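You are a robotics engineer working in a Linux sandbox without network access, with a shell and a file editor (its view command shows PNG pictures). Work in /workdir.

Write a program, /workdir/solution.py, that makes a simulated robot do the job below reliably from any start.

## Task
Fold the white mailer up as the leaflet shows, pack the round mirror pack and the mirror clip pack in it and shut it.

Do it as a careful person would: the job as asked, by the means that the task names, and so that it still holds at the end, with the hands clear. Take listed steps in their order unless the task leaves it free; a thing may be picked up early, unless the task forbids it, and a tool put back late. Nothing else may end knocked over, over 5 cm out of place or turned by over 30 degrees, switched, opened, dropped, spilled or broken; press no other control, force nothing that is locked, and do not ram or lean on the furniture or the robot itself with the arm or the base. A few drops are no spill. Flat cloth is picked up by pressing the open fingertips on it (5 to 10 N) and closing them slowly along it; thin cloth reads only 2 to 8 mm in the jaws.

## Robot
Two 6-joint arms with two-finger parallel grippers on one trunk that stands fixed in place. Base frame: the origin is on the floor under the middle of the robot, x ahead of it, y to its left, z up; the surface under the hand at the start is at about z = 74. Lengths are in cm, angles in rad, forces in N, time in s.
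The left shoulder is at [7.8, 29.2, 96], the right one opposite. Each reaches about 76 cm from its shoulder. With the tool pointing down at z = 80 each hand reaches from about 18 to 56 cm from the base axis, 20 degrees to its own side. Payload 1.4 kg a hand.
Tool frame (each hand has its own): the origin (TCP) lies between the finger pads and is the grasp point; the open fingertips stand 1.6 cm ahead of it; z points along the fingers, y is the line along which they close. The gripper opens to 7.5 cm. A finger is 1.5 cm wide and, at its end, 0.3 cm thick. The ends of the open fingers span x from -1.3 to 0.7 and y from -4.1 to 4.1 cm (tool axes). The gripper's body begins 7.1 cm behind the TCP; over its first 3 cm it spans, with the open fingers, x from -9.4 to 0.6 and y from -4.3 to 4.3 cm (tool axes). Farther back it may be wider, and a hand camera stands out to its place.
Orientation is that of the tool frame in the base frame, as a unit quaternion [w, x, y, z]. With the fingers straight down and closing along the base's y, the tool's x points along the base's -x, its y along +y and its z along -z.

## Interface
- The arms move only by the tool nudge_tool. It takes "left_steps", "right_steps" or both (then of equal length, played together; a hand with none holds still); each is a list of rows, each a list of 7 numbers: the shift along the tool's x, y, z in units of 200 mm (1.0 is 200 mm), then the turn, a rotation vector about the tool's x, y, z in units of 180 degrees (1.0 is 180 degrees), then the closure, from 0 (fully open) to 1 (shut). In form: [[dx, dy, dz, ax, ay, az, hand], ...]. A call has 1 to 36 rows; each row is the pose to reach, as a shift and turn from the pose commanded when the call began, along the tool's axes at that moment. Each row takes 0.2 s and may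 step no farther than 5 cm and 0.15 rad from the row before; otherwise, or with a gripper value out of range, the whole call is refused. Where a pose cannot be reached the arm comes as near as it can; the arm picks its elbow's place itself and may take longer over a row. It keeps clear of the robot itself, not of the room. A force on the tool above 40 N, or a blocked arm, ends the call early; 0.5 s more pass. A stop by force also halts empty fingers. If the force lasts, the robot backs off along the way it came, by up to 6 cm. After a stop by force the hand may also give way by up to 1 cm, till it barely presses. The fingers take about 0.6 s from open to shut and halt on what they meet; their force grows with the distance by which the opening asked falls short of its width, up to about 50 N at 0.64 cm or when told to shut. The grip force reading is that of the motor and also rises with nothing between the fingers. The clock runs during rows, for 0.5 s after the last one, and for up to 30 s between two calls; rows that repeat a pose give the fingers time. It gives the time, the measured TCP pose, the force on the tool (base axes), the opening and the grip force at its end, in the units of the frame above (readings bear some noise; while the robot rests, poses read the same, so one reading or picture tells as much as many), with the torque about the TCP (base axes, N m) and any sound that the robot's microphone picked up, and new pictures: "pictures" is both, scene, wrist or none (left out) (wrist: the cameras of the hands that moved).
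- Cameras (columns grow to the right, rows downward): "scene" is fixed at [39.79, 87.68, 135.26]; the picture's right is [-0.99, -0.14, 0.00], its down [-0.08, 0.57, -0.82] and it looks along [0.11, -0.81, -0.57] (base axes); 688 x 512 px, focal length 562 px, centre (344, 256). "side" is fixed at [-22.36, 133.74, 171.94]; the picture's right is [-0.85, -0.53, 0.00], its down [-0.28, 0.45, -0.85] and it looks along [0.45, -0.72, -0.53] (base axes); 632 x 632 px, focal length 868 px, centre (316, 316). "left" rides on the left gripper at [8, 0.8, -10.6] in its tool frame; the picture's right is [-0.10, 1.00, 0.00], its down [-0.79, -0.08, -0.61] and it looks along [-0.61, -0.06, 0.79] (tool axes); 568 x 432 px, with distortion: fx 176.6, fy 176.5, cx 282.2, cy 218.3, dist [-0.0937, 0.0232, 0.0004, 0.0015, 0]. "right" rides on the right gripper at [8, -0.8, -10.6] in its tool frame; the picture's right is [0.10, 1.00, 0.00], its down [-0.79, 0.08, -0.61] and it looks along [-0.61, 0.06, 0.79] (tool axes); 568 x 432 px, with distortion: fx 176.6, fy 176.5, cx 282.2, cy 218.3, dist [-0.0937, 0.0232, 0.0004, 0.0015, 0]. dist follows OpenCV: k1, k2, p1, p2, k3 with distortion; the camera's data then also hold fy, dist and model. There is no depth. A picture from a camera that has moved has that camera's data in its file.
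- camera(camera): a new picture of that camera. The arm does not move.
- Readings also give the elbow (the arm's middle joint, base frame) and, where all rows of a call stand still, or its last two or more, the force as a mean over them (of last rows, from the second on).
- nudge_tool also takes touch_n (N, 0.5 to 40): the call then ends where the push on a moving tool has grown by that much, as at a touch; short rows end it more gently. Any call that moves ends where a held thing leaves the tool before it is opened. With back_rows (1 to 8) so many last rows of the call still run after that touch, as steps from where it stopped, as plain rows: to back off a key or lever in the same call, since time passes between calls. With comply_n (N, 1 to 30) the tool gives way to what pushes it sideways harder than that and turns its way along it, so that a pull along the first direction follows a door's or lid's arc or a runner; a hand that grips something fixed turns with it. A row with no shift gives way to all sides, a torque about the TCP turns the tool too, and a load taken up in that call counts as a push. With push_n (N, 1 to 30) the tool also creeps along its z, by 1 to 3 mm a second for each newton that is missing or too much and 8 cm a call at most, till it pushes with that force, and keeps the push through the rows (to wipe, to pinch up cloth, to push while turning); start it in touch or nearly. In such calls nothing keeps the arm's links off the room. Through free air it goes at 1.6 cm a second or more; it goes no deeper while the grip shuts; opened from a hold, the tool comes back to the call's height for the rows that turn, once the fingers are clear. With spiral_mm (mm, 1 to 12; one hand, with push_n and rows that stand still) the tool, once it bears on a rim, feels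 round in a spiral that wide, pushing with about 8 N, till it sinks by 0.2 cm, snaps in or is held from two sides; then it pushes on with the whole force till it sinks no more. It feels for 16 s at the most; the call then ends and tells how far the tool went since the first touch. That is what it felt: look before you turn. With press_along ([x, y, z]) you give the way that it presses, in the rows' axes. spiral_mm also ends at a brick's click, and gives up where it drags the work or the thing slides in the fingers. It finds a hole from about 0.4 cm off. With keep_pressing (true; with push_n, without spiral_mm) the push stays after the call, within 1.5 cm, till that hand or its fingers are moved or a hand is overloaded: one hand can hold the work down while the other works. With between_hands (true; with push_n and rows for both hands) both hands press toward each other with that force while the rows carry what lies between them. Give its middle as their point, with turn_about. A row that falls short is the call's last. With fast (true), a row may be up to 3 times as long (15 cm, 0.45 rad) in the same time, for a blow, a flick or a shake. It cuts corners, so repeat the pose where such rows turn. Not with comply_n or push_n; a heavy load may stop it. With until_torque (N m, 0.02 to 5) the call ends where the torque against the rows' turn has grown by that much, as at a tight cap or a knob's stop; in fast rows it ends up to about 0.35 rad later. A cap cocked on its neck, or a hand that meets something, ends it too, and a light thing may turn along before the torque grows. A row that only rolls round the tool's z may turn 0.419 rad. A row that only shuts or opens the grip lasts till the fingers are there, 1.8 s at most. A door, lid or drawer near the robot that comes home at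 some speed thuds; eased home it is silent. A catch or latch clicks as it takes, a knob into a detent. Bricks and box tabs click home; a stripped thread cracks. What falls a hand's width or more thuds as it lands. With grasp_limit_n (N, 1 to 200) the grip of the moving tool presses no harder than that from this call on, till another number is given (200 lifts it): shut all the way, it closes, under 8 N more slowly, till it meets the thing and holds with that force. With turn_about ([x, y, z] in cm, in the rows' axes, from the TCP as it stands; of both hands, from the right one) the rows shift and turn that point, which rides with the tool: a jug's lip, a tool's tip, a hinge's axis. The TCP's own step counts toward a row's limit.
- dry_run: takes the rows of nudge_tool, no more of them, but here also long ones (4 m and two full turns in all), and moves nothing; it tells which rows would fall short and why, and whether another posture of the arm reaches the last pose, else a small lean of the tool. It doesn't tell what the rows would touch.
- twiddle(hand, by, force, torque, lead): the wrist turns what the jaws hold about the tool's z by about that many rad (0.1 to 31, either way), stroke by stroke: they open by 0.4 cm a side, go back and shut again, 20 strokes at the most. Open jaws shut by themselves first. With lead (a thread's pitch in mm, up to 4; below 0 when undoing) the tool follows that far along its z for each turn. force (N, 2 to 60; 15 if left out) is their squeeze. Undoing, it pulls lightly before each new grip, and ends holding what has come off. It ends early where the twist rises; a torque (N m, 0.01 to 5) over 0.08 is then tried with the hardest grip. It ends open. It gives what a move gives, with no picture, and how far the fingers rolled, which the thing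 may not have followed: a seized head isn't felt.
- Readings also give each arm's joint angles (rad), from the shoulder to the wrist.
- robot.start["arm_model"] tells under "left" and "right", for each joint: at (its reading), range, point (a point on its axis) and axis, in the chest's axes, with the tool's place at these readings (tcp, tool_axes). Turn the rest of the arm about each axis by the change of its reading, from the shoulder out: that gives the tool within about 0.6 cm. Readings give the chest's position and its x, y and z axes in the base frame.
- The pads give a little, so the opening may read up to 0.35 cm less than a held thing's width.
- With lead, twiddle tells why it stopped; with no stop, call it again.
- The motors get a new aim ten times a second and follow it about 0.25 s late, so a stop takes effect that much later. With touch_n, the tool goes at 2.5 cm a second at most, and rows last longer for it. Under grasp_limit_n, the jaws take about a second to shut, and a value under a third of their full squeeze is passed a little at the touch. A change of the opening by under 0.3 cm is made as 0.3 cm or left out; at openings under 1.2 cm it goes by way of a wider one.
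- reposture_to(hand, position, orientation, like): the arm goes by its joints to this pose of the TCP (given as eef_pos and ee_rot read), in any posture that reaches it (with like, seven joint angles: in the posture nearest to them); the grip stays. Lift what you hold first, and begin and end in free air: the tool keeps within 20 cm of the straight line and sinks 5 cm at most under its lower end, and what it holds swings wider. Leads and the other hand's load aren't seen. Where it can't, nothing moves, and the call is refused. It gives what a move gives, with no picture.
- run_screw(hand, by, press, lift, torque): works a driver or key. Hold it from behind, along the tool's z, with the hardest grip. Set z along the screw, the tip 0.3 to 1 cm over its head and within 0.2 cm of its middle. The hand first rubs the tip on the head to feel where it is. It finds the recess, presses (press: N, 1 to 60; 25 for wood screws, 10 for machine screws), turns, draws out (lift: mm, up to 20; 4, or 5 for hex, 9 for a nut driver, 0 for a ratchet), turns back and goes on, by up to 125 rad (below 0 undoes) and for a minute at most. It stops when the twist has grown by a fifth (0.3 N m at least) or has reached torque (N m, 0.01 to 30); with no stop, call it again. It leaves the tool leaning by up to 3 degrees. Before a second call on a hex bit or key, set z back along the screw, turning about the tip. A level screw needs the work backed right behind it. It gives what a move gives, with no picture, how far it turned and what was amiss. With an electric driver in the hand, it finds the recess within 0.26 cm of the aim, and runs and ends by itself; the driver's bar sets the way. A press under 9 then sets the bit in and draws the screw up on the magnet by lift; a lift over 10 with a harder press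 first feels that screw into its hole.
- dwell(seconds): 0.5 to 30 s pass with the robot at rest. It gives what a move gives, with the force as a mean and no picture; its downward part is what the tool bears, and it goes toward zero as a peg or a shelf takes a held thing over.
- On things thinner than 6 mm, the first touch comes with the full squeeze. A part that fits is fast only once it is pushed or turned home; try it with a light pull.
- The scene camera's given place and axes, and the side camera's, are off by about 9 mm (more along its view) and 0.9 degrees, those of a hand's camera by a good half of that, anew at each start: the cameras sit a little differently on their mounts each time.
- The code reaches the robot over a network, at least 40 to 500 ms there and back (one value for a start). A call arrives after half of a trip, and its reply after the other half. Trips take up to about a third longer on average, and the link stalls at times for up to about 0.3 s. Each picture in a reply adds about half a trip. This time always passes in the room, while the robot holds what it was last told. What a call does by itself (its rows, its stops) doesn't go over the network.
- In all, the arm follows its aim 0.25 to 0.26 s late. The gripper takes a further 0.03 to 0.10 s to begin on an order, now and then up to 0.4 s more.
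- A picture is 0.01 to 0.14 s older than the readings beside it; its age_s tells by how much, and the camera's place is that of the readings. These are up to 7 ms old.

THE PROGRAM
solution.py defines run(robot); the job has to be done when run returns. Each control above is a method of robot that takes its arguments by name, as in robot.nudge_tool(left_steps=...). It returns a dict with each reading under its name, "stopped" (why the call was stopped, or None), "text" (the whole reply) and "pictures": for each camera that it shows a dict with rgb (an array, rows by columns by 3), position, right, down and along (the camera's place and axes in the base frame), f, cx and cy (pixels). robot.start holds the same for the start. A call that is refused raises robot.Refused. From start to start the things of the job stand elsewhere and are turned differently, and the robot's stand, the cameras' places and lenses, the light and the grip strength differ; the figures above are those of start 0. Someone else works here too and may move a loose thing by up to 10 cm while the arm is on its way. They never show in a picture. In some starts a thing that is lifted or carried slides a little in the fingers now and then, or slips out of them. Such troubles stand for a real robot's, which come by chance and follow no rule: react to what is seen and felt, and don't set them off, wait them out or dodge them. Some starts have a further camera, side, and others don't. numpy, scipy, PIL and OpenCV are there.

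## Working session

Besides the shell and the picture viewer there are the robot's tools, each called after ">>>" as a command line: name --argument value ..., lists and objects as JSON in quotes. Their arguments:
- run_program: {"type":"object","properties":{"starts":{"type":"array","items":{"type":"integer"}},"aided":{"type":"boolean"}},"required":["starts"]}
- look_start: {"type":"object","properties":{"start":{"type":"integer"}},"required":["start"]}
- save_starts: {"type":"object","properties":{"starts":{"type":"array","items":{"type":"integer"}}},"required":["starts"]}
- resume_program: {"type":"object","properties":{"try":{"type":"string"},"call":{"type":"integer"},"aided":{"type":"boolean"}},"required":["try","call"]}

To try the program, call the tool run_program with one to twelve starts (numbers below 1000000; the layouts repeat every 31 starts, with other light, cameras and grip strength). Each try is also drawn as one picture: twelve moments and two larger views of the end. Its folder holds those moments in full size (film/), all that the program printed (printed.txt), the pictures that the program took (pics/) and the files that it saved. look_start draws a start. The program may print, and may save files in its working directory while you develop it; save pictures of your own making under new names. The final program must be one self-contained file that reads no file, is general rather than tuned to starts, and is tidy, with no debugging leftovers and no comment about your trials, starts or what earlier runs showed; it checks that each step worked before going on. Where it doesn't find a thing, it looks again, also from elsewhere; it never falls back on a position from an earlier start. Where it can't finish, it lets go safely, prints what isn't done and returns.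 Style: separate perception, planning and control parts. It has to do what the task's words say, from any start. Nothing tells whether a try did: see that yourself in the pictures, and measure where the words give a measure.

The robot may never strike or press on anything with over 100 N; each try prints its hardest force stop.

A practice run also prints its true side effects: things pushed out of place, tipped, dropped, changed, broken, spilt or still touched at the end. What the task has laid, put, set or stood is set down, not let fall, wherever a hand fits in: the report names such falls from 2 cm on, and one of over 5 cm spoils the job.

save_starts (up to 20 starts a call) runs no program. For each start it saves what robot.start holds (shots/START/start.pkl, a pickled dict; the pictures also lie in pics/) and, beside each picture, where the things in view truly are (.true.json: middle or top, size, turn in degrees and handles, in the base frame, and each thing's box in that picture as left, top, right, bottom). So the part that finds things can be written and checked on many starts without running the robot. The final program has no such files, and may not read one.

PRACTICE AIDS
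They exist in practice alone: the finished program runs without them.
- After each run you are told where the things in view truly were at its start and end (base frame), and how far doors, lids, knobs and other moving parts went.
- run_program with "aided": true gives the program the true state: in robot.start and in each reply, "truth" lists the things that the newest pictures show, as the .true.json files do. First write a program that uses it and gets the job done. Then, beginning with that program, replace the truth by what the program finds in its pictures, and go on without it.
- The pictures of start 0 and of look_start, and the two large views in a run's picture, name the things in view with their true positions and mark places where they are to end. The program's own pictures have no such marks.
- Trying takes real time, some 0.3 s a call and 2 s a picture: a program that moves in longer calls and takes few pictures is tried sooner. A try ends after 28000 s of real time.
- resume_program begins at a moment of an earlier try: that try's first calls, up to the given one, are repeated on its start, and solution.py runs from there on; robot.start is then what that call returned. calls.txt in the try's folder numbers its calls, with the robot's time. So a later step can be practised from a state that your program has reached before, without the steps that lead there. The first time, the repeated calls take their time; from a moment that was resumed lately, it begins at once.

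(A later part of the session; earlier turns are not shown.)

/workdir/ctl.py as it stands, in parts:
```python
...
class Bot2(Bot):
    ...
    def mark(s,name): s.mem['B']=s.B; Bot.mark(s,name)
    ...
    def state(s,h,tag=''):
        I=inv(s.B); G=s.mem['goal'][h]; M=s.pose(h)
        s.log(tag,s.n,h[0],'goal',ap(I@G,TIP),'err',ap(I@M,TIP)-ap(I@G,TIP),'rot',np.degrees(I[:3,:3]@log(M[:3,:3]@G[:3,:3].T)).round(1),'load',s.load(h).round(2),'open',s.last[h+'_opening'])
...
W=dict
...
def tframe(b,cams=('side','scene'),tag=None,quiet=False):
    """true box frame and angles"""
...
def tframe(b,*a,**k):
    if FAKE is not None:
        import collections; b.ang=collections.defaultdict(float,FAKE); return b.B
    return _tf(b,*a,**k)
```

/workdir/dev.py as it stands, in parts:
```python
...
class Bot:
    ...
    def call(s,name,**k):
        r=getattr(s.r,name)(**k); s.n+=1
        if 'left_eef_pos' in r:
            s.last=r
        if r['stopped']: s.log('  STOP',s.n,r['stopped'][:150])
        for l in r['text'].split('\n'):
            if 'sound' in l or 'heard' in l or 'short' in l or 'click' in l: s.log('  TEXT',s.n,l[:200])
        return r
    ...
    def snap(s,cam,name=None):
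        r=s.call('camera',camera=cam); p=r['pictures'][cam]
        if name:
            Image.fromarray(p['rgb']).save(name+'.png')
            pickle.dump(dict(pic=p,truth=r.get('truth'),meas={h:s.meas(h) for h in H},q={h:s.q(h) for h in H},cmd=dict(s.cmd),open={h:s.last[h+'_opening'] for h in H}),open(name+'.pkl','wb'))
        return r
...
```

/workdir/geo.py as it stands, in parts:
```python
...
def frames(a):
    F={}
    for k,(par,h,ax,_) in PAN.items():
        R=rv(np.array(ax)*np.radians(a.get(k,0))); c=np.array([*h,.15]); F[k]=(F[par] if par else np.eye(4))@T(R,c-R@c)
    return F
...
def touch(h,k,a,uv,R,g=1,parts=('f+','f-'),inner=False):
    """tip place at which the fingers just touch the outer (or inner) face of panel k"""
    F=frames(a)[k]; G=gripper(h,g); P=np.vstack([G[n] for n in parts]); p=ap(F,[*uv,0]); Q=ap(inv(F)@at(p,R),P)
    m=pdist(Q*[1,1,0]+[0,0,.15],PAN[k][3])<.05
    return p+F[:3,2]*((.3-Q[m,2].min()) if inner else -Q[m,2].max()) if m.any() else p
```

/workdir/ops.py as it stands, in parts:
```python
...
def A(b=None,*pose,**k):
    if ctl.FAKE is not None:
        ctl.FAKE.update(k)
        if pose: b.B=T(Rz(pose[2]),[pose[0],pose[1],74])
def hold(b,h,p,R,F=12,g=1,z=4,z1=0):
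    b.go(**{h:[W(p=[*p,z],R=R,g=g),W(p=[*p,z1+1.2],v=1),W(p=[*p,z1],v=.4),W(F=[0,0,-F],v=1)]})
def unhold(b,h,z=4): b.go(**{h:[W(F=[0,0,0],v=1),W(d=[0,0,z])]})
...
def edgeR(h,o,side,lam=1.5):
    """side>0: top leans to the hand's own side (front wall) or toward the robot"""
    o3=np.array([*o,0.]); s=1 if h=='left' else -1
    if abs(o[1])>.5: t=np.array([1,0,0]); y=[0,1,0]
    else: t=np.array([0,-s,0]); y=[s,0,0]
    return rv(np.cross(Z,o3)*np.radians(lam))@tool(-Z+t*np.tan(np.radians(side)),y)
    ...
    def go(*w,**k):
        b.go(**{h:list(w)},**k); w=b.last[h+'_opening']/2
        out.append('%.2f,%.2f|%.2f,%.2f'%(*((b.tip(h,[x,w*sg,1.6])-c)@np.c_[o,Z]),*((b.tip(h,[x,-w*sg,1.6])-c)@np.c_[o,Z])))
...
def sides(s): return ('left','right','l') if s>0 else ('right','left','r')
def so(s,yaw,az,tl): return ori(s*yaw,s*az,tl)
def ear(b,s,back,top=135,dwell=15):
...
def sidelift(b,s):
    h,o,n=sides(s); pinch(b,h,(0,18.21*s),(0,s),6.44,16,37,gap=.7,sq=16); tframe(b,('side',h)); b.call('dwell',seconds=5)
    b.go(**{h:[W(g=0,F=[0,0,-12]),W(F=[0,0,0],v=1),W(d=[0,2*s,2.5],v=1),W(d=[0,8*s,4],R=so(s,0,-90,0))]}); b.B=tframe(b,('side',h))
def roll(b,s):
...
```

```bash
cd /workdir && cat geo.py ops.py solution.py fk.py
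```

```text
from ctl import *
def mirror(p): return [(x,-y) for x,y in p][::-1]
def sym(p): return p+mirror(p)
EAR=[(6.95,10.5),(13.05,10.5),(12.85,14.2),(11.5,16.65),(7.4,16.65),(6.95,16.3)]
PAN={'base':(None,(0,0),(0,1,0),sym([(6.65,10.83),(-6.65,10.83)])),
 'fw':('base',(-6.65,0),(0,1,0),sym([(-6.65,10.5),(-13.3,10.5),(-13.3,1),(-12.5,.6)])),
 'bw':('base',(6.65,0),(0,-1,0),sym([(13.37,10.5),(6.65,10.5)])),
 'l':('bw',(13.37,0),(0,-1,0),sym([(26.32,9.72),(13.37,9.72)])),
 'tf':('l',(26.32,0),(0,-1,0),sym([(32.5,7),(31.8,8.4),(30.4,9.1),(26.32,9.1)]))}
for s,n in ((1,'l'),(-1,'r')):
    f=(lambda p:p) if s>0 else mirror
    PAN[n+'fe']=('fw',(0,10.5*s),(s,0,0),f([(-x,y) for x,y in EAR][::-1]))
    PAN[n+'be']=('bw',(0,10.5*s),(s,0,0),f(EAR))
    PAN[n+'lw']=('l',(0,9.72*s),(s,0,0),f([(13.75,9.72),(25.75,9.72),(23.7,15.35),(19,15.35),(17,14.1),(15.2,12.6),(14.2,11.3)]))
    PAN[n+'ow']=('base',(0,10.83*s),(s,0,0),f([(-6.75,10.83),(6.75,10.83),(6.75,17.53),(-6.75,17.53)]))
    PAN[n+'wt']=(n+'ow',(0,17.53*s),(s,0,0),f([(-6.35,17.53),(6.35,17.53),(6.35,18.21),(-6.35,18.21)]))
    PAN[n+'iw']=(n+'wt',(0,18.21*s),(s,0,0),f([(-6.35,18.21),(6.35,18.21),(6.1,24.65),(-6.1,24.65)]))
def frames(a):
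    F={}
    for k,(par,h,ax,_) in PAN.items():
        R=rv(np.array(ax)*np.radians(a.get(k,0))); c=np.array([*h,.15]); F[k]=(F[par] if par else np.eye(4))@T(R,c-R@c)
    return F
def hexa(a,b,n=(5,4,9)):
    """box a=(x0,x1,y0,y1,z) lofted to b"""
    o=[]
    for w in np.linspace(0,1,n[2]):
        c=np.array(a)*(1-w)+np.array(b)*w
        o+=[(x,y,c[4]) for x in np.linspace(c[0],c[1],n[0]) for y in np.linspace(c[2],c[3],n[1])]
    return np.array(o)
FING=hexa((-1.05,.45,0,.3,1.6),(-7,.7,0,2.6,-7.1),(7,3,18))
def gripper(h,g):
    w=3.75*(1-g); c=.8 if h=='left' else -.8
    cyl=np.array([(-4.4+3.2*np.cos(t),3.2*np.sin(t),z) for t in np.arange(0,6.28,.4) for z in np.arange(-10,-23,-1.5)])
    return {'f+':FING+[0,w,0],'f-':FING*[1,-1,1]-[0,w,0],'body':hexa((-9.4,.6,-4.3,4.3,-7.1),(-9.4,.6,-4.3,4.3,-10.1),(9,8,3)),'wrist':cyl,
      'cam':np.r_[hexa((7,10.5,c-1.4,c+1.4,-10),(7,10.5,c-1.4,c+1.4,-13.5),(3,3,3)),hexa((-2,8,-.7,.7,-12),(-2,8,-.7,.7,-13.5),(9,2,2))]}
def pdist(P,poly):
    A=np.array(poly); Bv=np.roll(A,-1,0)-A; d=P[:,None,:2]-A; t=np.clip((d*Bv).sum(2)/(Bv*Bv).sum(1),0,1); e=np.linalg.norm(d-t[...,None]*Bv,axis=2).min(1)
    c=((A[:,1]>P[:,None,1])!=(A[:,1]+Bv[:,1]>P[:,None,1]))&(d[...,0]<Bv[:,0]*d[...,1]/np.where(Bv[:,1]==0,1e-9,Bv[:,1])); e[c.sum(1)%2==1]=0
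    return np.hypot(e,np.maximum(np.abs(P[:,2]-.15)-.15,0))
def near(h,M,g,a,lim=1.):
    F=frames(a); o=[]
    for n,P in gripper(h,g).items():
        P=ap(M,P)
        if P[:,2].min()<lim: o.append(f'{n}:table={P[:,2].min():.1f}')
        for k in PAN:
            if k=='base' or (abs(F[k][2,2])>.999 and abs(F[k][2,3])<.05): continue
            d=pdist(ap(inv(F[k]),P),PAN[k][3]).min()
            if d<lim: o.append(f'{n}:{k}={d:.1f}')
    return ' '.join(o)
_st=None
def arms():
    global _st
    if _st is None:
        s=pickle.load(open('/workdir/shots/1/start.pkl','rb')); _st={h:Arm(s['arm_model'][h],np.array(s['chest position'])) for h in H}
    return _st
def reach(h,M,X=36,y=0,yaw=0):
    K=arms()[h]; G=T(Rz(yaw),[X,y,74])@M; best=None
    for r in (0,-1.3,1.3):
        q,e=K.ik(G,K.q0*[0,1,1,0,0,0]+[-.5 if h=='left' else .5,.5,0,.5,0,r],true=False,n=60)
        if best is None or e<best[1]-.01: best=(q,e)
    q,e=best; _,P,_=K.chain(q); m=np.minimum(q-K.rng[:,0],K.rng[:,1]-q)
    return f"{'OK' if e<.1 else 'NO%.1f'%e} q{np.degrees(q).round().astype(int)} ext{np.linalg.norm(P[3]-P[1]):.0f} m{np.degrees(m.min()):.0f}@{m.argmin()} wz{P[3][2]-74:.0f}"
def check(h,p,R,g,a,pt=TIP,X=36,lim=1.,tag=''):
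    M=at(p,R,pt); print(tag,np.round(p,1),reach(h,M,X),'|',near(h,M,g,a,lim))
def tool(z,y):
    z=np.array(z,float)/np.linalg.norm(z); y=np.array(y,float); y=y-z*(y@z); y/=np.linalg.norm(y); return np.c_[np.cross(y,z),y,z]
from scipy.spatial import cKDTree
_G={}
def cloud(K,h,M,g,q):
    k=(h,round(g,1))
    if k not in _G: G=gripper(h,k[1]); _G[k]=(np.vstack(list(G.values())),np.concatenate([[n]*len(v) for n,v in G.items()]))
    P,N=_G[k]; _,J,_=K.chain(q); u=J[4]-ap(M,[-4.35,0,-16.7]); u/=np.linalg.norm(u); L=np.r_[np.linspace(J[4],J[4]+3*u,3),np.linspace(J[4],J[3],4),np.linspace(J[3],J[2],10)]
    return np.r_[ap(M,P),L],np.r_[N,['link']*len(L)],np.r_[np.zeros(len(P)),[3.3]*len(L)]
def apart(b,M=None,g=None):
    M=M or b.cmd; g=g or b.grip
    c=[cloud(b.kin[h],h,M[h],g[h],b.kin[h].ik(M[h],b.mem.get('fq',{}).get(h,b.kin[h].q0),true=False)[0]) for h in H]
    D=np.linalg.norm(c[0][0][:,None]-c[1][0][None],axis=2)-c[0][2][:,None]-c[1][2][None]; i,j=np.unravel_index(D.argmin(),D.shape)
    return round(D.min(),1),str(c[0][1][i]),str(c[1][1][j])

def ikbest(h,G):
    K=arms()[h]; best=None
    for r in (0,-1.3,1.3):
        q,e=K.ik(G,K.q0*[0,1,1,0,0,0]+[-.5 if h=='left' else .5,.5,0,.5,0,r],true=False,n=60)
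        if best is None or e<best[1]-.01: best=(q,e)
    return best
def clash(K,h,G,g,q,B,a,lim=1.,skip=()):
    P,N,r=cloud(K,h,G,g,q); P=ap(inv(B),P); F=frames(a); o={}
    for k in PAN:
        if k=='base' or (abs(F[k][2,2])>.999 and abs(F[k][2,3])<.05): continue
        d=pdist(ap(inv(F[k]),P),PAN[k][3])-r
        for n in set(N[d<lim]):
            if n not in skip: o[f'{n}:{k}']=d[N==n].min()
    for n in set(N[P[:,2]-r<lim])-{'f+','f-'}: o[n+':table']=(P[:,2]-r)[N==n].min()
    W_=ap(B,P)
    if ((W_[:,0]-r<16.5)&(W_[:,2]-r<85)).any(): o['PLATE']=0
    return o
def chk(h,M,g,a,X=39,y=2,lim=1.,skip=()):
    B=T(p=[X,y,74]); G=B@M; K=arms()[h]; q,e=ikbest(h,G); m=np.minimum(q-K.rng[:,0],K.rng[:,1]-q); _,J,_=K.chain(q)
    if e>.1: return 'NO'
    return f"m{np.degrees(m.min()):.0f}@{m.argmin()}"+(' EXT' if np.linalg.norm(J[3]-J[1])>48.5 else '')+''.join(f' {k}={v:.1f}' for k,v in clash(K,h,G,g,q,B,a,lim,skip).items())
def touch(h,k,a,uv,R,g=1,parts=('f+','f-'),inner=False):
    """tip place at which the fingers just touch the outer (or inner) face of panel k"""
    F=frames(a)[k]; G=gripper(h,g); P=np.vstack([G[n] for n in parts]); p=ap(F,[*uv,0]); Q=ap(inv(F)@at(p,R),P)
    m=pdist(Q*[1,1,0]+[0,0,.15],PAN[k][3])<.05
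    return p+F[:3,2]*((.3-Q[m,2].min()) if inner else -Q[m,2].max()) if m.any() else p
from geo import *
Z=np.array([0,0,1.])
def wingpose(bw,l,w,ps,out=0,off=0,s=1):
    n='llw' if s>0 else 'rlw'; F=frames({'bw':bw,'l':l,n:w})[n]; psi=np.radians(ps)
    R=F[:3,:3]@tool([np.sin(psi),-s*np.cos(psi),0],[0,0,-s])
    return dict(p=ap(F,[20.5,12.0*s,.15+off])-out*R[:,2],R=R)

def guard(f):
    def run(robot):
        try: f(robot)
        except RuntimeError as e:
            import traceback,sys
            if ctl.FAKE is not None: raise
            print(e,[x.lineno for x in traceback.extract_tb(sys.exc_info()[2])[1:]])
        ctl.LAST.mark('end')
    return run
import ctl
def A(b=None,*pose,**k):
    if ctl.FAKE is not None:
        ctl.FAKE.update(k)
        if pose: b.B=T(Rz(pose[2]),[pose[0],pose[1],74])
def hold(b,h,p,R,F=12,g=1,z=4,z1=0):
    b.go(**{h:[W(p=[*p,z],R=R,g=g),W(p=[*p,z1+1.2],v=1),W(p=[*p,z1],v=.4),W(F=[0,0,-F],v=1)]})
def unhold(b,h,z=4): b.go(**{h:[W(F=[0,0,0],v=1),W(d=[0,0,z])]})
def drag(b,X,y,yaw,F=10,P=((0,8.5),(0,-8.5)),R=(ori(-30,-45,12),ori(30,45,12)),z=5):
    Bn=T(Rz(yaw),[X,y,74]); P={h:np.array([*p,0.]) for h,p in zip(H,P)}; B0=b.B; R={h:B0[:3,:3].T@r for h,r in zip(H,R)}
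    b.go(**{h:[W(p=P[h]+z*Z,R=R[h],g=1),W(p=P[h]+1.2*Z,v=1.5),W(p=P[h],v=.4),W(F=-F*Z,v=1)] for h in H})
    t0={h:b.tip(h)*[1,1,0] for h in H}; D=inv(B0)@Bn; tg={h:ap(D,t0[h]) for h in H}; off={h:np.zeros(3) for h in H}
    for k in range(4):
        e={h:(tg[h]-b.tip(h))*[1,1,0] for h in H}; b.log(' drag',*[e[h][:2] for h in H])
        if max(np.linalg.norm(e[h]) for h in H)<.6: break
        u={h:e[h]/max(np.linalg.norm(e[h]),.6)*(.5+.1*k)*F for h in H}
        b.go(**{h:[W(F=u[h]-F*Z),W(p=tg[h],F=u[h]-F*Z)] for h in H},step=.8)
    b.go(**{h:[W(p=b.tip(h)*[1,1,0],F=-F*Z,v=1),W(F=0*Z,v=1),W(d=z*Z)] for h in H})
def edgeR(h,o,side,lam=1.5):
    """side>0: top leans to the hand's own side (front wall) or toward the robot"""
    o3=np.array([*o,0.]); s=1 if h=='left' else -1
    if abs(o[1])>.5: t=np.array([1,0,0]); y=[0,1,0]
    else: t=np.array([0,-s,0]); y=[s,0,0]
    return rv(np.cross(Z,o3)*np.radians(lam))@tool(-Z+t*np.tan(np.radians(side)),y)
def pinch(b,h,c,o,L,side,ang,dn=15,sq=12,gap=.5,z=3):
    R=edgeR(h,o,side); c=np.array([*c,0.]); o=np.array([*o,0.]); x=-.3-np.clip(R[2,0]*5,-.7,.7); sg=np.sign(R[:,1]@o); pm=np.array([x,0,1.6]); out=[]
    def go(*w,**k):
        b.go(**{h:list(w)},**k); w=b.last[h+'_opening']/2
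        out.append('%.2f,%.2f|%.2f,%.2f'%(*((b.tip(h,[x,w*sg,1.6])-c)@np.c_[o,Z]),*((b.tip(h,[x,-w*sg,1.6])-c)@np.c_[o,Z])))
    m=c+o*(L+gap-3.75); aim=m.copy(); b.go(**{h:W(pt=pm,p=m+z*Z,R=R,g=0)})
    for k in range(3):
        go(W(pt=pm,p=aim+Z,v=1),W(pt=pm,p=aim,v=.4),W(F=-dn*Z,v=1)); e=(b.tip(h,pm)-m)@o
        if abs(e)<.2 or k==2: break
        aim-=e*o; b.go(**{h:[W(F=0*Z,v=1.5),W(d=1.5*Z,v=1)]})
    go(W(g=(gap+e+.3)/7.5,F=-dn*Z),hold=4,grasp_limit_n=30)
    go(W(g=.35,F=-dn*Z),hold=3,grasp_limit_n=sq); w=b.last[h+'_opening']/2
    if 2*w<L-1 and ctl.FAKE is None:
        b.log('P miss',*out); b.go(**{h:[W(F=0*Z,v=1.5),W(d=2*Z,v=1)]}); return pinch(b,h,c[:2],o[:2],L,side,ang,dn,sq,gap+.35,z)
    pi=np.array([x,-w*sg,1.6]); p=ap(inv(b.B)@b.mem['goal'][h],pi); p[2]=.1
    go(*[W(pt=pi,p=p,R=rv(np.cross(o,Z)*np.radians(a))@R,F=-dn*Z,v=.25 if a<4 else 1.3) for a in [3,*np.linspace(0,ang,int(ang/6)+2)[1:]]],turn=.11)
    b.log('P',*out); return pi
def wing(b):
    b.go(right=W(p=[-4,-16,6],R=ori(90,0,25)))
    pinch(b,'left',(21,9.72),(0,1),5.63,30,45)
    b.go(left=[W(g=0,F=[0,0,-12]),W(F=[0,0,0],v=1),W(d=[0,4,3],v=1)]); b.go(left=W(d=[0,3,4],R=edgeR('left',(0,1),30)))
def backwall(b,top=158,dbg=True):
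    hold(b,'right',(-2,-3),ori(90,10,30),F=16)
    P=wingpose; R=P(0,0,30,4)['R']; lo=np.array([-.3,-1.9*np.sign(R[2,1]),1.6])
    b.go(left=[W(pt=lo,p=[21,17,3],R=R,g=.5),W(pt=lo,p=[21,16.5,.7],v=1),W(pt=lo,p=[20.7,13.6,.7],v=.7),W(**P(0,0,30,4,0,1.2),v=.7)])
    b.go(left=W(**P(0,0,30,4),g=1),hold=8,grasp_limit_n=25); b.state('left')
    def wp(bw,l,w,ps,Mb,Ml):
        f=(Mb-Ml)/.067; t=np.radians(bw); F=f*np.array([-np.sin(t),0,np.cos(t)]); x=P(bw,l,w,ps); x['p']=x['p']+.06*F
        return W(**x,F=F,M=[0,-Ml+f*.071*np.cos(np.radians(l)),0],v=1)
    b.go(left=[wp(bw,3,np.interp(bw,[40,100],[30,10]),np.interp(bw,[0,100],[4,-28]),.1+bw/300,.05+bw/600) for bw in (15,30,45,60,75,90,102)])
    if dbg: b.state('left'); tframe(b,('side','left'))
    for bw in (115,128,top):
        b.go(left=wp(bw,105-bw,10,-28,.1+bw/350,(105-bw)/220))
        if dbg: b.state('left'); tframe(b,('side','left'))
    b.call('dwell',seconds=25)
    b.go(left=[wp(120,-24,10,-28,.2,0),wp(100,-18,10,-25,0,0),wp(86,-15,10,-22,0,0)])
    b.go(left=W(g=.4),hold=3); b.go(left=W(**P(86,-15,10,-22,6)),step=1.5); unhold(b,'right'); b.go(right=W(p=[-3,-12,10],R=ori(90,60,25)))
def frontwall(b):
    b.go(right=W(p=[0,-14,10],R=ori(90,70,25),g=1),left=W(p=[-6,16,10],R=edgeR('left',(-1,0),20),g=0))
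    pinch(b,'left',(-6.65,4),(-1,0),6.65,20,36,gap=.8,sq=16); b.call('dwell',seconds=10); tframe(b,('left',))
    b.go(left=[W(g=0,F=[0,0,-12]),W(F=[0,0,0],v=1),W(d=[-1.5,0,2.5],v=1),W(d=[-2,2,3],R=edgeR('left',(-1,0),25))]); b.B=tframe(b,('left','side'))
def sweep(b,t0,top,y=3.5):
    first=top<110; Fh=17
    hold(b,'right',(-.5,-7) if first else (2,-7.8),ori(90,85,25),F=Fh)
    def wp(t,h=None,out=0,v=1,k=1):
        lam,g,f,c=[np.interp(t,[10,45,65,85,105,125,145],x) for x in ([22,22,20,15,10,5,5],[0,0,.2,.35,.35,.35,.35],[3,4,5.5,6.5,7.5,8,9],[3,2,2,4,4,2,0])]
        f*=k*min(1,(t-t0)/15); c*=k; h=1.1 if h is None else h
        u=np.array([-np.cos(np.radians(t)),0,np.sin(np.radians(t))]); n=np.array([u[2],0,-u[0]]); F=f*n-c*u
        a=np.radians(max(t,90-lam)); p=np.array([-6.65-out,y,.15])+6.65*u-.15*n-h*np.array([-np.cos(a),0,np.sin(a)])
        return W(pt=[.3,-3.75*(1-g),1.6],p=p+.06*F,R=edgeR('left',(-1,0),33,lam),g=g,F=F,v=v)
    def both(w): b.go(left=w,right=[W(F=[-.6*x['F'][0],0,-Fh]) for x in w])
    b.go(left=[wp(t0,-2,1.2,3,0),wp(t0,1,.8,.7,0)]); b.state('left')
    both([wp(t0,v=.4),wp(t0+4,v=.3)]+[wp(t,v=.6 if t<40 else 1) for t in np.linspace(t0+15,top,6)]); b.state('left'); tframe(b,('side','left'))
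    b.call('dwell',seconds=3 if first else 25)
    both([wp(top*u,k=k) for u,k in ((.88,.5),(.74,.1),(.6,0),(.48,0))]); b.go(left=W(d=[-1,1,4])); unhold(b,'right',9); b.B=tframe(b,('side','left'))
def sides(s): return ('left','right','l') if s>0 else ('right','left','r')
def so(s,yaw,az,tl): return ori(s*yaw,s*az,tl)
def ear(b,s,back,top=135,dwell=15):
    h,o,n=sides(s); k=n+('be' if back else 'fe'); A0=dict(b.ang); t0=A0.get(k,0); A0.update(fw=85,bw=85)
    R0,R1=np.array(((65,-90,35),(60,-45,22)) if back else ((60,-90,15),(60,-90,10)),float)
    def wp(t,f=1,off=0,up=0,v=1.2):
        w=max(t,0)/140; a={**A0,k:t}; R=so(s,*(R0+(R1-R0)*w)); N=frames(a)[k][:3,2]; F=f*(.4+1.6*w)*N-(up>0)*1.5*Z
        return W(p=touch(h,k,a,(10.65*(1 if back else -1),s*(15.1-.8*min(1,2*w))),R)-off*N-up*Z+.08*F,R=R,g=1,F=F,v=v)
    x=wp(t0,0,1.2,v=1.5); out=np.array([0,4.5*s,0]) if back else 4.5*Z
    b.go(**{h:[{**x,'p':x['p']+out+(6*Z if back else 0),'v':3},{**x,'p':x['p']+out},x]})
    b.go(**{h:[wp(t,up=max(0,t-80)/70) for t in np.linspace(t0+10,top,9)]}); b.state(h); tframe(b,('side',h)); b.call('dwell',seconds=dwell)
    x=wp(top*.5,0,.7,1.3); b.go(**{h:[wp(top*.85,.5,0,1.1),wp(top*.68,0,0,1.4),x,{**x,'p':x['p']+[-2*back,2*s,6]}]})
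def roll_plan(s,b0,A0):
    h,o,n=sides(s); A_,B_=('f+','f-')[::s]; out=[]
    for al,be,r,tl,wmax in ((0,b0,5.2,50,0),(3,b0+20,5.2,50,0),(10,58,5.2,45,0),(24,74,5.1,40,2),(43,86,5,35,5),(62,98,5,30,7.4),(75,116,4.9,24,7.4),(80,140,4.8,17,7.4),(83,163,4.6,10,7.4),(88,178,4.5,3,7.4)):
        a={**A0,n+'ow':al,n+'wt':be*(.25+.25*(be/180)**2),n+'iw':be*(.75-.25*(be/180)**2)}; R=Ry(-8)@so(s,0,-90,tl); F=frames(a); ys=np.array([0,s,0.])
        pB=touch(h,n+'iw',a,(-.5,s*(18.21+r)),R,1,(B_,)); N=F[n+'ow'][:3,2]
        w=float(np.clip(-((pB-ap(F[n+'ow'],[0,s*12,0]))@N)/((R@ys)@N),0,wmax)) if al>20 else 0
        fn=(9+.07*be)/r; Fv=-fn*F[n+'ow'][:3,1]*s if be<125 else np.array([0,-1.5*s,-fn*np.sin(np.radians(be))])
        out.append((W(pt=[-.3,-s*w/2,1.6],p=pB+.08*Fv,R=R,g=1-w/7.5,F=Fv,v=1),a))
    return out
def sidelift(b,s):
    h,o,n=sides(s); pinch(b,h,(0,18.21*s),(0,s),6.44,16,37,gap=.7,sq=16); tframe(b,('side',h)); b.call('dwell',seconds=5)
    b.go(**{h:[W(g=0,F=[0,0,-12]),W(F=[0,0,0],v=1),W(d=[0,2*s,2.5],v=1),W(d=[0,8*s,4],R=so(s,0,-90,0))]}); b.B=tframe(b,('side',h))
def roll(b,s):
    h,o,n=sides(s); b0=b.ang.get(n+'iw',10)+b.ang.get(n+'wt',10); P=[x for x,a in roll_plan(s,b0,dict(b.ang))]; x=P[0]; p=x['p']*[1,1,0]+max(.6,x['p'][2])*Z
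    b.go(**{h:[{**x,'p':p+[0,4*s,4],'v':3},{**x,'p':p+[0,2.5*s,0]},{**x,'p':p}]},grasp_limit_n=30)
    for i in range(1,len(P)):
        b.go(**{h:P[i]})
        if i>1: b.state(h); tframe(b,('side',h))
        if i in(4,6,8): b.snap('side',f'r{i}')
    b.state(h); b.go(**{h:W(g=1)},hold=5); b.state(h); tframe(b,('side',h)); b.snap('side','r9')
import sys; sys.path.insert(0,'/workdir')
from ops import *
ALL=('side','left','right')
@guard
def run(robot):
    b=Bot2(robot,'/workdir/runs/036_start1/m7.pkl'); b.dry=False; A(fw=82,bw=83,l=-29,llw=15,lbe=-40,rbe=-40,ok=['fw']); b.B=tframe(b,ALL)
    b.go(left=W(p=[-6,5,10])); sweep(b,b.ang['fw'],158); A(fw=88,lfe=-20,rfe=-20,ok=['lfe','lbe'])
    b.go(left=W(p=[-3,18,12],R=ori(0,-90,15))); b.B=tframe(b,ALL); b.mark('m7'); hold(b,'right',(0,-9),ori(90,90,25),F=12,z=9)
    ear(b,1,0); A(lfe=75); tframe(b,ALL); b.ang.setdefault('lbe',-40); ear(b,1,1); A(lbe=75); b.B=tframe(b,ALL); b.snap('side','e1')
    unhold(b,'right',9); b.go(left=W(p=[0,21,12],R=ori(0,0,0),g=0)); b.mark('m8'); A(ok=['liw','low','lwt','lfe','lbe'])
    sidelift(b,1); hold(b,'right',(0,-5.5),ori(90,90,28),F=14,z=9); b.mark('m9'); A(liw=13,lwt=0)
    roll(b,1)
import sys,ctl,json,geo,traceback,numpy as np
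import solution
_go=ctl.Bot2.go; seen={}; hit={}; mar={}
LIM=float(sys.argv[1]) if len(sys.argv)>1 else 1.
def go(s,*a,**k):
    q0={h:s.mem.get('fq',{}).get(h,s.kin[h].q0) for h in ctl.H}; r=_go(s,*a,**k); d=geo.apart(s); st=traceback.extract_stack()
    ln='%d/%d'%([f.lineno for f in st if f.name=='run' and 'solution' in f.filename][-1],st[-2].lineno)
    if d[0]<4: seen[ln]=min(seen.get(ln,(9,)),d)
    for h,P in s.pts.items():
        q=q0[h]; K=s.kin[h]
        for M,g,F,_ in P[::-2][::-1]:
            q=K.ik(M,q)[0]; m=np.degrees(np.minimum(q-K.rng[:,0],K.rng[:,1]-q))
            if m.min()<8: mar[ln+h[0]]=(round(m.min()),int(m.argmin()))
            for n,v in geo.clash(K,h,M,g,q,s.B,ctl.FAKE,LIM).items():
                if n[:2] in('f+','f-') and n[3:] in ctl.FAKE.get('ok',''.split()): continue
                o=hit.setdefault(ln+h[0],{}); o[n]=min(o.get(n,9),v)
    return r
ctl.Bot2.go=go
ctl.fake(solution.run,{}); print('apart',{k:(float(v[0]),*v[1:]) for k,v in seen.items()},'margin',mar)
for k,o in hit.items(): print(k,' '.join(f'{n}={v:.1f}' for n,v in sorted(o.items(),key=lambda x:x[1])[:6]))
```

```bash
cd /workdir && cat vis.py mont.py lg.sh; ls runs; cat runs/042_start1/log.txt | tail -30; ls runs/042_start1
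```

```text
from dev import *
import cv2
from scipy.ndimage import map_coordinates
from scipy.optimize import least_squares
def campose(p): return T(Rot.from_matrix(np.array([p['right'],p['down'],p['along']]).T).as_matrix(),p['position'])
def proj(p,X):
    x=X[...,0]/X[...,2]; y=X[...,1]/X[...,2]
    if 'dist' in p:
        k1,k2,p1,p2,k3=p['dist']; r=x*x+y*y; f=1+k1*r+k2*r*r+k3*r**3
        x,y=x*f+2*p1*x*y+p2*(r+2*x*x),y*f+p1*(r+2*y*y)+2*p2*x*y
    return np.stack([p['f']*x+p['cx'],p.get('fy',p['f'])*y+p['cy']],-1)
def rectify(p,CB,x=(-16,35),y=(-27,27),s=20,z=.3):
    gx,gy=np.meshgrid(np.arange(x[0],x[1],1/s),np.arange(y[1],y[0],-1/s))
    uv=proj(p,ap(CB,np.stack([gx,gy,gx*0+z],-1))).astype(np.float32)
    return cv2.remap(p['rgb'],uv[...,0],uv[...,1],cv2.INTER_CUBIC)
def chroma(rgb):
    f=cv2.GaussianBlur(rgb.astype(np.float32),(0,0),.7); return np.log((f[...,0]+3)/(f[...,2]+3))
HALF=[(-12.3,0),(-12.6,.7),(-13.3,1.0),(-13.3,10.5),(-13.05,10.55),(-12.85,14.2),(-11.5,16.65),(-7.4,16.65),(-6.75,16.6),(-6.75,17.55),(-6.35,17.7),(-6.1,24.65),(-4.7,24.65),(-4.5,25),(-2.5,25),(-2.3,24.65),
 (2.3,24.65),(2.5,25),(4.5,25),(4.7,24.65),(6.1,24.65),(6.35,17.7),(6.75,17.55),(6.75,16.6),(7.4,16.65),(11.5,16.65),(12.85,14.2),(13.05,10.55),(13.75,9.9),(14.2,11.3),(15.2,12.6),(17,14.1),(19,15.35),(23.7,15.35),(25.75,9.72),(26.32,9.7),(26.4,9.1),(30.4,9.1),(31.8,8.4),(32.5,7)]
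OUT=np.array(HALF+[(x,-y) for x,y in HALF[::-1][:-1]])
def samples(poly,d=.5):
    P=[];N=[];I=[]
    for i,(a,b) in enumerate(zip(poly,np.roll(poly,-1,0))):
        L=np.linalg.norm(b-a)
        if L<1.2: continue
        t=(b-a)/L
        for u in np.linspace(.35,L-.35,max(2,int(L/d))): P.append(a+u*t); N.append([-t[1],t[0]]); I.append(i)
    return np.array(P),np.array(N),np.array(I)
SP,SN,SI=samples(OUT)
def fit_flat(p,CB,ranges=(14,8,4,3,3),mask=None):
    ch=chroma(p['rgb']); gray=cv2.GaussianBlur(p['rgb'].astype(np.float32).mean(2),(0,0),.7)
    for R in ranges:
        eye=inv(CB)[:3,3]; facing=((eye[:2]-SP)*SN).sum(1)>0
        X=np.c_[SP,np.where(facing,.15,.3)]; 
        u=proj(p,ap(CB,X)); t=proj(p,ap(CB,X+.05*np.c_[SN[:,1],-SN[:,0],0*SN[:,0]]))-u; t/=np.linalg.norm(t,axis=1)[:,None]
        n=np.c_[-t[:,1],t[:,0]]; n*=np.sign(((proj(p,ap(CB,X+.05*np.c_[SN,0*SN[:,0]]))-u)*n).sum(1))[:,None]
        s=np.arange(-R-2,R+2.01,.5); G=u[:,None]+s[None,:,None]*n[:,None]
        v=map_coordinates(ch,[G[...,1],G[...,0]],order=1,cval=np.nan); g=map_coordinates(gray,[G[...,1],G[...,0]],order=1,cval=np.nan)
        d=v[:,6:]-v[:,:-6]; d=d[:,1:-1]; ss=s[4:-4]; okb=(g[:,:-8]>.6*g[:,8:])
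        d=np.where(np.isnan(d)|~okb,0,d); k=d.argmax(1); a=np.arange(len(k)); ok=(d[a,k]>.12)&(k>0)&(k<d.shape[1]-1)&(ap(CB,X)[:,2]>2)
        k=np.clip(k,1,d.shape[1]-2); den=d[a,k-1]-2*d[a,k]+d[a,k+1]; off=ss[k]+.5*np.clip(.5*(d[a,k-1]-d[a,k+1])/np.where(den<-1e-6,den,-1),-1,1)
        if mask is not None: ok&=map_coordinates(mask,[u[:,1],u[:,0]],order=0,cval=1)==0
        tg=u+off[:,None]*n
        f=least_squares(lambda w:((proj(p,ap(T(rv(w[:3]),w[3:])@CB,X[ok]))-tg[ok])*n[ok]).sum(1),np.zeros(6),loss='cauchy',f_scale=max(.5,R/5))
        CB=T(rv(f.x[:3]),f.x[3:])@CB
    sc=np.abs(((proj(p,ap(CB,X+.05*np.c_[SN,0*SN[:,0]]))-proj(p,ap(CB,X)))*n).sum(1))/.05
    return CB,ok,f.fun,sc[ok]
def draw(p,CB):
    im=p['rgb'].copy()
    for u in proj(p,ap(CB,np.c_[SP,SP[:,0]*0+.3])):
        if np.abs(u).max()<2000: cv2.circle(im,(int(round(u[0])),int(round(u[1]))),0,(255,0,0))
    return im
import sys,glob
from PIL import Image, ImageDraw
def mont(files,out,cols=4,w=400,crop=None):
    ims=[]
    for f in files:
        im=Image.open(f).convert('RGB')
        if crop: im=im.crop(crop)
        im=im.resize((w,int(w*im.height/im.width)),Image.LANCZOS); ImageDraw.Draw(im).text((3,3),f.split('/')[-1][:-4],fill=(255,255,0)); ims.append(im)
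    h=max(i.height for i in ims); W=Image.new('RGB',(w*min(cols,len(ims)),h*((len(ims)+cols-1)//cols)))
    for k,im in enumerate(ims): W.paste(im,((k%cols)*w,(k//cols)*h))
    W.save(out)
if __name__=='__main__':
    a=sys.argv[1:]; cols=int(a[0]); w=int(a[1]); crop=None; a=a[2:]
    if ',' in a[0]: crop=tuple(map(int,a[0].split(','))); a=a[1:]
    mont(a,'/workdir/v/m.png',cols,w,crop)
#!/bin/bash
d=$(ls -d /workdir/runs/* | tail -1); cat $d/log.txt | cut -c1-${1:-190}
003_start15
004_start15
005_start15
006_start22
006_start25
007_start5
008_start30
009_start1
010_start1
011_start1
012_start1
013_start1
014_start1
015_start1
016_start1
017_start1
018_start1
019_start1
020_start1
021_start1
022_start1
023_start1
024_start1
025_start1
026_start1
027_start1
028_start1
029_start1
030_start1
031_start1
032_start1
033_start1
033_start7
034_start1
035_start1
036_start1
037_start1
038_start1
039_start1
040_start1
041_start1
042_start1
T 246 [40.5  2.8] -6.9 tilt 2 74.5 bw=85 fw=114 lbe=-39 lfe=22 liw=2 low=-8 lwt=4 rbe=-42 rfe=-42 row=2
T 251 [41.2  2.9] -9.8 bw=85 fw=96 lfe=4 rbe=-42 rfe=-42
 253 l goal [4.02 8.12 3.49] err [ 0.61 -0.48  0.2 ] rot [-0.5 -1.5 -0.1] load [ 0.23  0.58 -0.23 -0.09  0.06 -0.07] open 0.03
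T 255 [41.2  2.9] -9.8 bw=85 fw=96 lbe=-42 lfe=4 llw=15 rbe=-42 rfe=-42
T 260 [41.2  2.9] -9.9 fw=96 lbe=-42 lfe=4 llw=15 rbe=-42 rfe=-42
MARK m8 call 263
P 7.04,-0.31|-0.41,-0.06 6.70,-0.32|0.05,-0.07 6.45,-0.32|0.75,-0.11 4.98,3.57|0.29,0.39
T 270 [41.2  3.1] -10.1 bw=83 fw=96 lbe=-41 lfe=4 liw=37 rbe=-41 rfe=-42
T 274 [41.2  3. ] -9.9 bw=83 fw=96 liw=14 l=-29 rbe=-41 rfe=-42
MARK m9 call 275
 278 l goal [-0.5  20.22  6.22] err [-0.19 -0.27 -0.49] rot [-0.1  0.2 -0.3] load [ 0.49 -0.81  2.02  0.01  0.17 -0.21] open 0.0
T 280 [41.2  3. ] -9.9 bw=83 fw=88 lbe=-41 lfe=5 liw=49 low=2 lwt=20 rbe=-41 rfe=-42
 281 l goal [-0.41 17.64  7.74] err [-0.23 -0.17 -0.63] rot [-0.2  0.6 -0.2] load [-0.12 -1.87  1.58  0.21 -0.   -0.02] open 1.99
T 283 [41.2  3. ] -9.9 bw=83 fw=87 lbe=-41 lfe=5 liw=64 llw=14 low=2 lwt=22 rbe=-41 rfe=-42
 284 l goal [-0.3  14.93  7.85] err [-0.28  0.06 -0.56] rot [ 0.1  0.5 -0.2] load [ 0.43 -2.33  0.34  0.23  0.12 -0.06] open 4.97
T 286 [41.2  3. ] -9.9 bw=83 fw=87 lbe=-41 lfe=5 liw=77 llw=14 low=2 lwt=22 rbe=-41 rfe=-42
 288 l goal [-0.31 11.58  7.1 ] err [-0.28  0.35 -0.88] rot [1.6 0.8 0.1] load [-0.38 -0.86  0.16 -0.11 -0.05 -0.03] open 5.6
T 290 [41.2  3. ] -9.9 bw=83 fw=86 lbe=-41 lfe=3 liw=108 llw=14 low=2 lwt=21 rbe=-41 rfe=-42
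 291 l goal [-0.35  9.7   5.23] err [-0.44  0.46 -0.82] rot [ 1.3  0.7 -0.1] load [ 0.63 -1.21 -0.16  0.1   0.24 -0.07] open 5.32
T 293 [41.2  3. ] -9.9 bw=83 fw=86 lbe=-41 lfe=3 liw=132 llw=14 low=2 lwt=19 rbe=-41 rfe=-42
 295 l goal [-0.42  9.47  3.53] err [-0.68 -0.57 -0.64] rot [-0.6  1.2 -0.5] load [ 0.44  0.74  0.81 -0.08  0.11 -0.04] open 4.03
T 297 [41.2  3. ] -9.9 bw=83 fw=86 lbe=-41 lfe=2 liw=70 llw=14 lwt=7 rbe=-41 rfe=-42
 298 l goal [-0.47 10.    2.64] err [-0.16 -0.73 -0.11] rot [-1.2  0.3 -0.5] load [-0.03  0.35 -0.31 -0.1  -0.02  0.02] open 2.24
T 300 [41.2  3. ] -9.9 bw=83 fw=86 lbe=-41 lfe=2 liw=69 llw=14 lwt=7 rbe=-41 rfe=-42
 302 l goal [-0.5  10.37  2.37] err [ 0.12 -1.06  0.14] rot [-1.7 -0.1 -0.2] load [-0.5   1.05 -0.54 -0.21 -0.2  -0.04] open 1.23
T 304 [41.2  3. ] -9.9 bw=83 fw=86 lbe=-41 lfe=2 liw=69 llw=14 lwt=7 rbe=-41 rfe=-42
 304 l goal [-0.5  10.37  2.37] err [ 0.12 -1.06  0.14] rot [-1.7 -0.1 -0.2] load [-0.5   1.05 -0.54 -0.21 -0.2  -0.04] open 1.23
 305 l goal [-0.5  10.37  2.37] err [0.17 0.02 0.08] rot [ 0.2 -0.1 -0.3] load [-1.01  0.24 -0.72 -0.12 -0.3   0.05] open 0.0
T 307 [41.2  3. ] -9.9 bw=83 fw=86 lbe=-41 lfe=2 liw=69 llw=14 lwt=7 rbe=-41 rfe=-42
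MARK end call 308
calls.txt
e1.pkl
e1.png
end.pkl
film
film.png
log.txt
m7.pkl
m8.pkl
m9.pkl
pics
printed.txt
r4.pkl
r4.png
r6.pkl
r6.png
r8.pkl
r8.png
r9.pkl
r9.png
solution.py
```

View /workdir/start0/pics/000_scene.png

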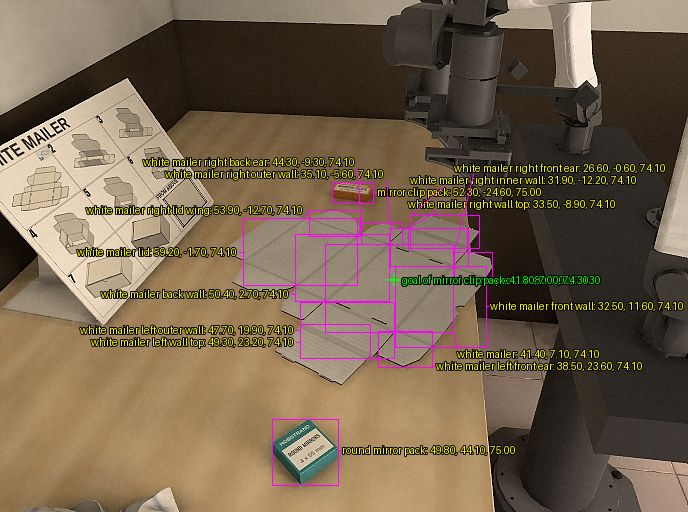

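```bash
cd /workdir && python3 mont.py 3 460 150,60,600,480 runs/042_start1/e1.png runs/042_start1/r4.png runs/042_start1/r9.png; head -20 runs/042_start1/log.txt; cat shots/1/pics/*side*.true.json | head -c 2500
```

```text
T 225 [40.4  2.9] -6.4 bw=83 fw=81 l=-29 rbe=-42
 228 l goal [-6.11  3.    6.72] err [-0.1   0.04  0.01] rot [ 0.1  0.1 -0.3] load [ 0.31 -0.59 -0.88 -0.02 -0.05  0.09] open 5.0
 229 l goal [1.04 3.   2.41] err [-0.8   0.73  0.85] rot [0.5 2.6 1.5] load [  5.72  -3.59 -15.75  -0.01  -0.16  -0.01] open 5.04
T 231 [40.4  2.9] -6.7 bw=83 fw=148 lbe=-40 lfe=-30 rbe=-42 rfe=-30
T 237 [40.5  2.9] -6.7 bw=83 fw=96 lfe=-42 l=-29 rbe=-42 rfe=-42
T 241 [40.5  2.9] -6.7 bw=83 fw=96 lfe=-42 l=-29 rbe=-42 rfe=-42
MARK m7 call 241
 244 l goal [-3.77  8.37  3.51] err [-2.33  1.58 -0.22] rot [ 3.7  4.6 -0.2] load [ 1.86 -4.43 -4.29 -0.16  0.21 -0.08] open 0.0
T 246 [40.5  2.8] -6.9 tilt 2 74.5 bw=85 fw=114 lbe=-39 lfe=22 liw=2 low=-8 lwt=4 rbe=-42 rfe=-42 row=2
T 251 [41.2  2.9] -9.8 bw=85 fw=96 lfe=4 rbe=-42 rfe=-42
 253 l goal [4.02 8.12 3.49] err [ 0.61 -0.48  0.2 ] rot [-0.5 -1.5 -0.1] load [ 0.23  0.58 -0.23 -0.09  0.06 -0.07] open 0.03
T 255 [41.2  2.9] -9.8 bw=85 fw=96 lbe=-42 lfe=4 llw=15 rbe=-42 rfe=-42
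T 260 [41.2  2.9] -9.9 fw=96 lbe=-42 lfe=4 llw=15 rbe=-42 rfe=-42
MARK m8 call 263
P 7.04,-0.31|-0.41,-0.06 6.70,-0.32|0.05,-0.07 6.45,-0.32|0.75,-0.11 4.98,3.57|0.29,0.39
T 270 [41.2  3.1] -10.1 bw=83 fw=96 lbe=-41 lfe=4 liw=37 rbe=-41 rfe=-42
T 274 [41.2  3. ] -9.9 bw=83 fw=96 liw=14 l=-29 rbe=-41 rfe=-42
MARK m9 call 275
 278 l goal [-0.5  20.22  6.22] err [-0.19 -0.27 -0.49] rot [-0.1  0.2 -0.3] load [ 0.49 -0.81  2.02  0.01  0.17 -0.21] open 0.0
T 280 [41.2  3. ] -9.9 bw=83 fw=88 lbe=-41 lfe=5 liw=49 low=2 lwt=20 rbe=-41 rfe=-42
{"time_s": 0.0, "things": [{"name": "white mailer", "centre": [41.9, 0.4, 74.1], "size": [21.6, 13.3, 0.3], "yaw": -102.0, "tilt": 0, "foot_top_z": [74.0, 74.3], "box": [262, 305, 418, 400]}, {"name": "round mirror pack", "centre": [47.3, 37.3, 75.0], "size": [5.8, 5.8, 2.1], "yaw": 138.0, "tilt": 0, "foot_top_z": [74.0, 76.1], "box": [105, 447, 159, 501]}, {"name": "white mailer inside", "top": [42.3, 0.3, 74.3], "size": [17.2, 10.6], "yaw": -102.0}, {"name": "mirror clip pack", "centre": [47.7, -33.3, 75.0], "size": [8.4, 4.4, 2.0], "yaw": -54.0, "tilt": 0, "foot_top_z": [74.0, 76.0], "box": [400, 236, 424, 265]}, {"name": "white mailer right front ear", "centre": [29.4, -10.8, 74.1], "handles": [[29.3, -13.3, 74.1]], "moves": "turns", "axis": [-0.98, 0.21, 0.0], "pivot": [29.8, -7.8, 74.1], "now": -0.0, "shut_open": [90.0, 0.0], "box": [419, 332, 434, 349]}, {"name": "white mailer left front ear", "centre": [35.0, 15.6, 74.1], "handles": [[35.9, 17.9, 74.1]], "moves": "turns", "axis": [0.98, -0.21, 0.0], "pivot": [34.2, 12.7, 74.1], "now": -0.0, "shut_open": [90.0, 0.0], "box": [289, 399, 351, 439]}, {"name": "white mailer right outer wall", "centre": [38.9, -13.5, 74.1], "moves": "turns", "axis": [-0.98, 0.21, 0.0], "pivot": [39.6, -10.2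, 74.1], "now": 0.0, "shut_open": [90.0, 0.0], "box": [360, 290, 432, 339]}, {"name": "white mailer right wall top", "centre": [38.1, -17.1, 74.1], "moves": "turns", "axis": [-0.98, 0.21, 0.0], "pivot": [38.2, -16.8, 74.1], "now": 0.0, "shut_open": [90.0, 0.0], "box": [388, 290, 430, 314]}, {"name": "white mailer left wall top", "centre": [45.6, 17.9, 74.1], "moves": "turns", "axis": [0.98, -0.21, 0.0], "pivot": [45.5, 17.5, 74.1], "now": 0.0, "shut_open": [90.0, 0.0], "box": [223, 375, 279, 423]}, {"name": "white mailer left outer wall", "centre": [44.8, 14.3, 74.1], "moves": "turns", "axis": [0.98, -0.21, 0.0], "pivot": [44.1, 11.0, 74.1], "now": 0.0, "shut_open": [90.0, 0.0], "box": [224, 355, 318, 422]}, {"name": "white mailer right inner wall", "centre": [37.4, -20.7, 74.1], "handles": [[36.9, -23.2, 74.1]], "moves": "turns", "axis": [-0.98, 0.21, 0.0], "pivot": [38.1, -17.4, 74.1], "now": 0.0, "shut_open": [90.0, 0.0], "box": [391, 278, 430, 311]}, {"name": "white mailer left inner wall", "centre": [46.3, 21.4, 74.1], "handles": [[46.9, 23.9, 74.1]], "moves": "turns", "axis": [0.98, -0.21, 0.0], "pivot": [45.7, 18.2, 74.1], "now": 0.0, "shut_open": [90.0, 0.0], "box": [186, 377, 276, 445]}, {"name": "white mailer 
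```

View /workdir/v/m.png

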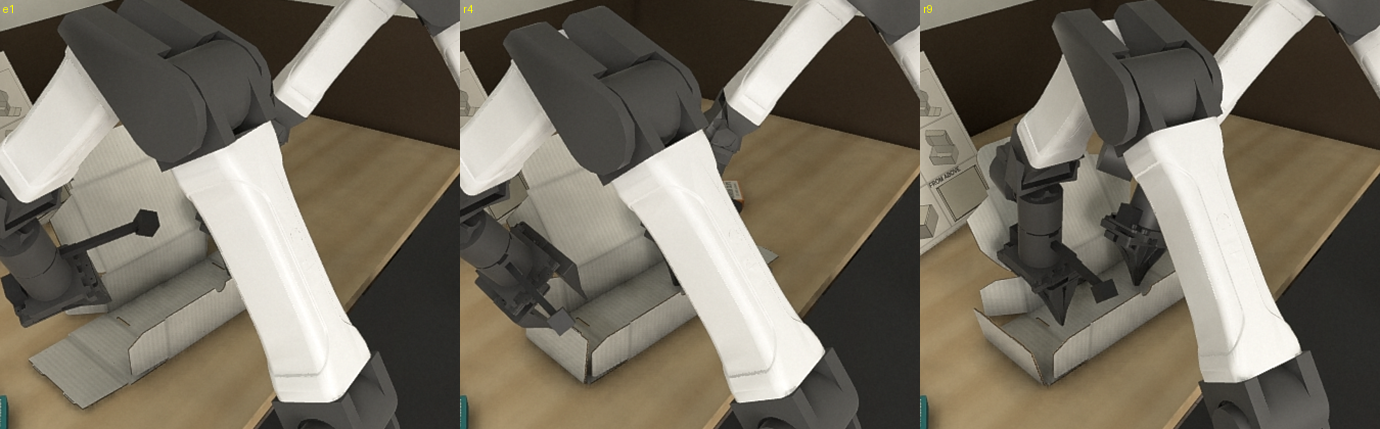

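```bash
cd /workdir && python3 - <<'E'
import re
s=open('ops.py').read()
a=s.index('def ear('); z=s.index('def roll_plan')
s=s[:a]+'''def ear(b,s,back,top=135,dwell=15):
    h,o,n=sides(s); k=n+('be' if back else 'fe'); A0=dict(b.ang); t0=A0.get(k,0); A0.update(fw=86,bw=85)
    ts=[-45,0,60,135]; O=np.array([(40,-90,40),(60,-100,35),(65,-90,28),(60,-45,22)] if back else [(75,10,22),(75,-10,20),(70,-70,15),(60,-100,12)],float)
    def wp(t,f=1,off=0,v=1.2):
        w=(t-t0)/(140-t0); a={**A0,k:t}; R=so(s,*[np.interp(t,ts,c) for c in O.T]); N=frames(a)[k][:3,2]; F=f*(.4+1.4*w)*N
        r=np.interp(t,ts,[4.8,4.8,4.4,3.9])
        return W(p=touch(h,k,a,((6.65+3.2)*(1 if back else -1),s*(10.5+r)),R)-off*N+.08*F,R=R,g=1,F=F,v=v)
    x=wp(t0,0,1.2,v=1.5); out=np.array([0,4.5*s,0]) if back else 4.5*Z
    b.go(**{h:[{**x,'p':x['p']+out+(6*Z if back else 0),'v':3},{**x,'p':x['p']+out},x]})
    for ta,tb in ((t0+10,30),(50,top)):
        b.go(**{h:[wp(t) for t in np.linspace(ta,tb,6)]}); b.state(h); tframe(b,('side',h))
    b.call('dwell',seconds=dwell)
    x=wp(top*.5,0,.7); b.go(**{h:[wp(top*.85,.5),wp(top*.68,0),x,{**x,'p':x['p']+[-2*back,2*s,6]}]})
def wallback(b,t=79,y=3.5):
    R=edgeR('left',(-1,0),25,0); p=touch('left','fw',{'fw':t},(-11.8,y),R,1,inner=True); p0=p+[3.5,0,0]
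    b.go(left=[W(p=p0+4*Z,R=R,g=1),W(p=p0,v=1.5),W(p=p,v=.8)]); b.state('left'); tframe(b,('side','left')); b.go(left=[W(p=p0,v=1),W(p=p0+5*Z)])
'''+s[z:]
open('ops.py','w').write(s)
E
cat > solution.py <<'E'
import sys; sys.path.insert(0,'/workdir')
from ops import *
ALL=('side','left','right')
@guard
def run(robot):
    b=Bot2(robot,'/workdir/runs/042_start1/m7.pkl'); b.dry=False; A(fw=96,bw=83,l=-29,llw=15,lbe=-42,rbe=-42,lfe=-42,rfe=-42,ok=['fw']); b.B=tframe(b,ALL)
    hold(b,'right',(0,-9),ori(90,90,25),F=12,z=9); wallback(b); b.B=tframe(b,ALL); A(fw=85,ok=['lfe','lbe'])
    ear(b,1,0); A(lfe=75); b.B=tframe(b,ALL); b.ang.setdefault('lbe',-40); ear(b,1,1); A(lbe=75); b.B=tframe(b,ALL); b.snap('side','e1')
    unhold(b,'right',9); b.go(left=W(p=[0,21,12],R=ori(0,0,0),g=0)); b.mark('m8'); A(ok=['liw','low','lwt','lfe','lbe'])
    sidelift(b,1); hold(b,'right',(0,-5.5),ori(90,90,28),F=14,z=9); b.mark('m9'); A(liw=13,lwt=0)
    roll(b,1)
E
python3 fk.py 1
```

```text
UNREACHABLE left [13.05 15.93  8.8 ] [0.   1.53 0.07 1.5  0.9  0.55] 1.2807833387834169
[(10, 'run'), (8, 'run'), (106, 'ear'), (6, 'go'), (86, 'go')]
apart {} margin {}
```

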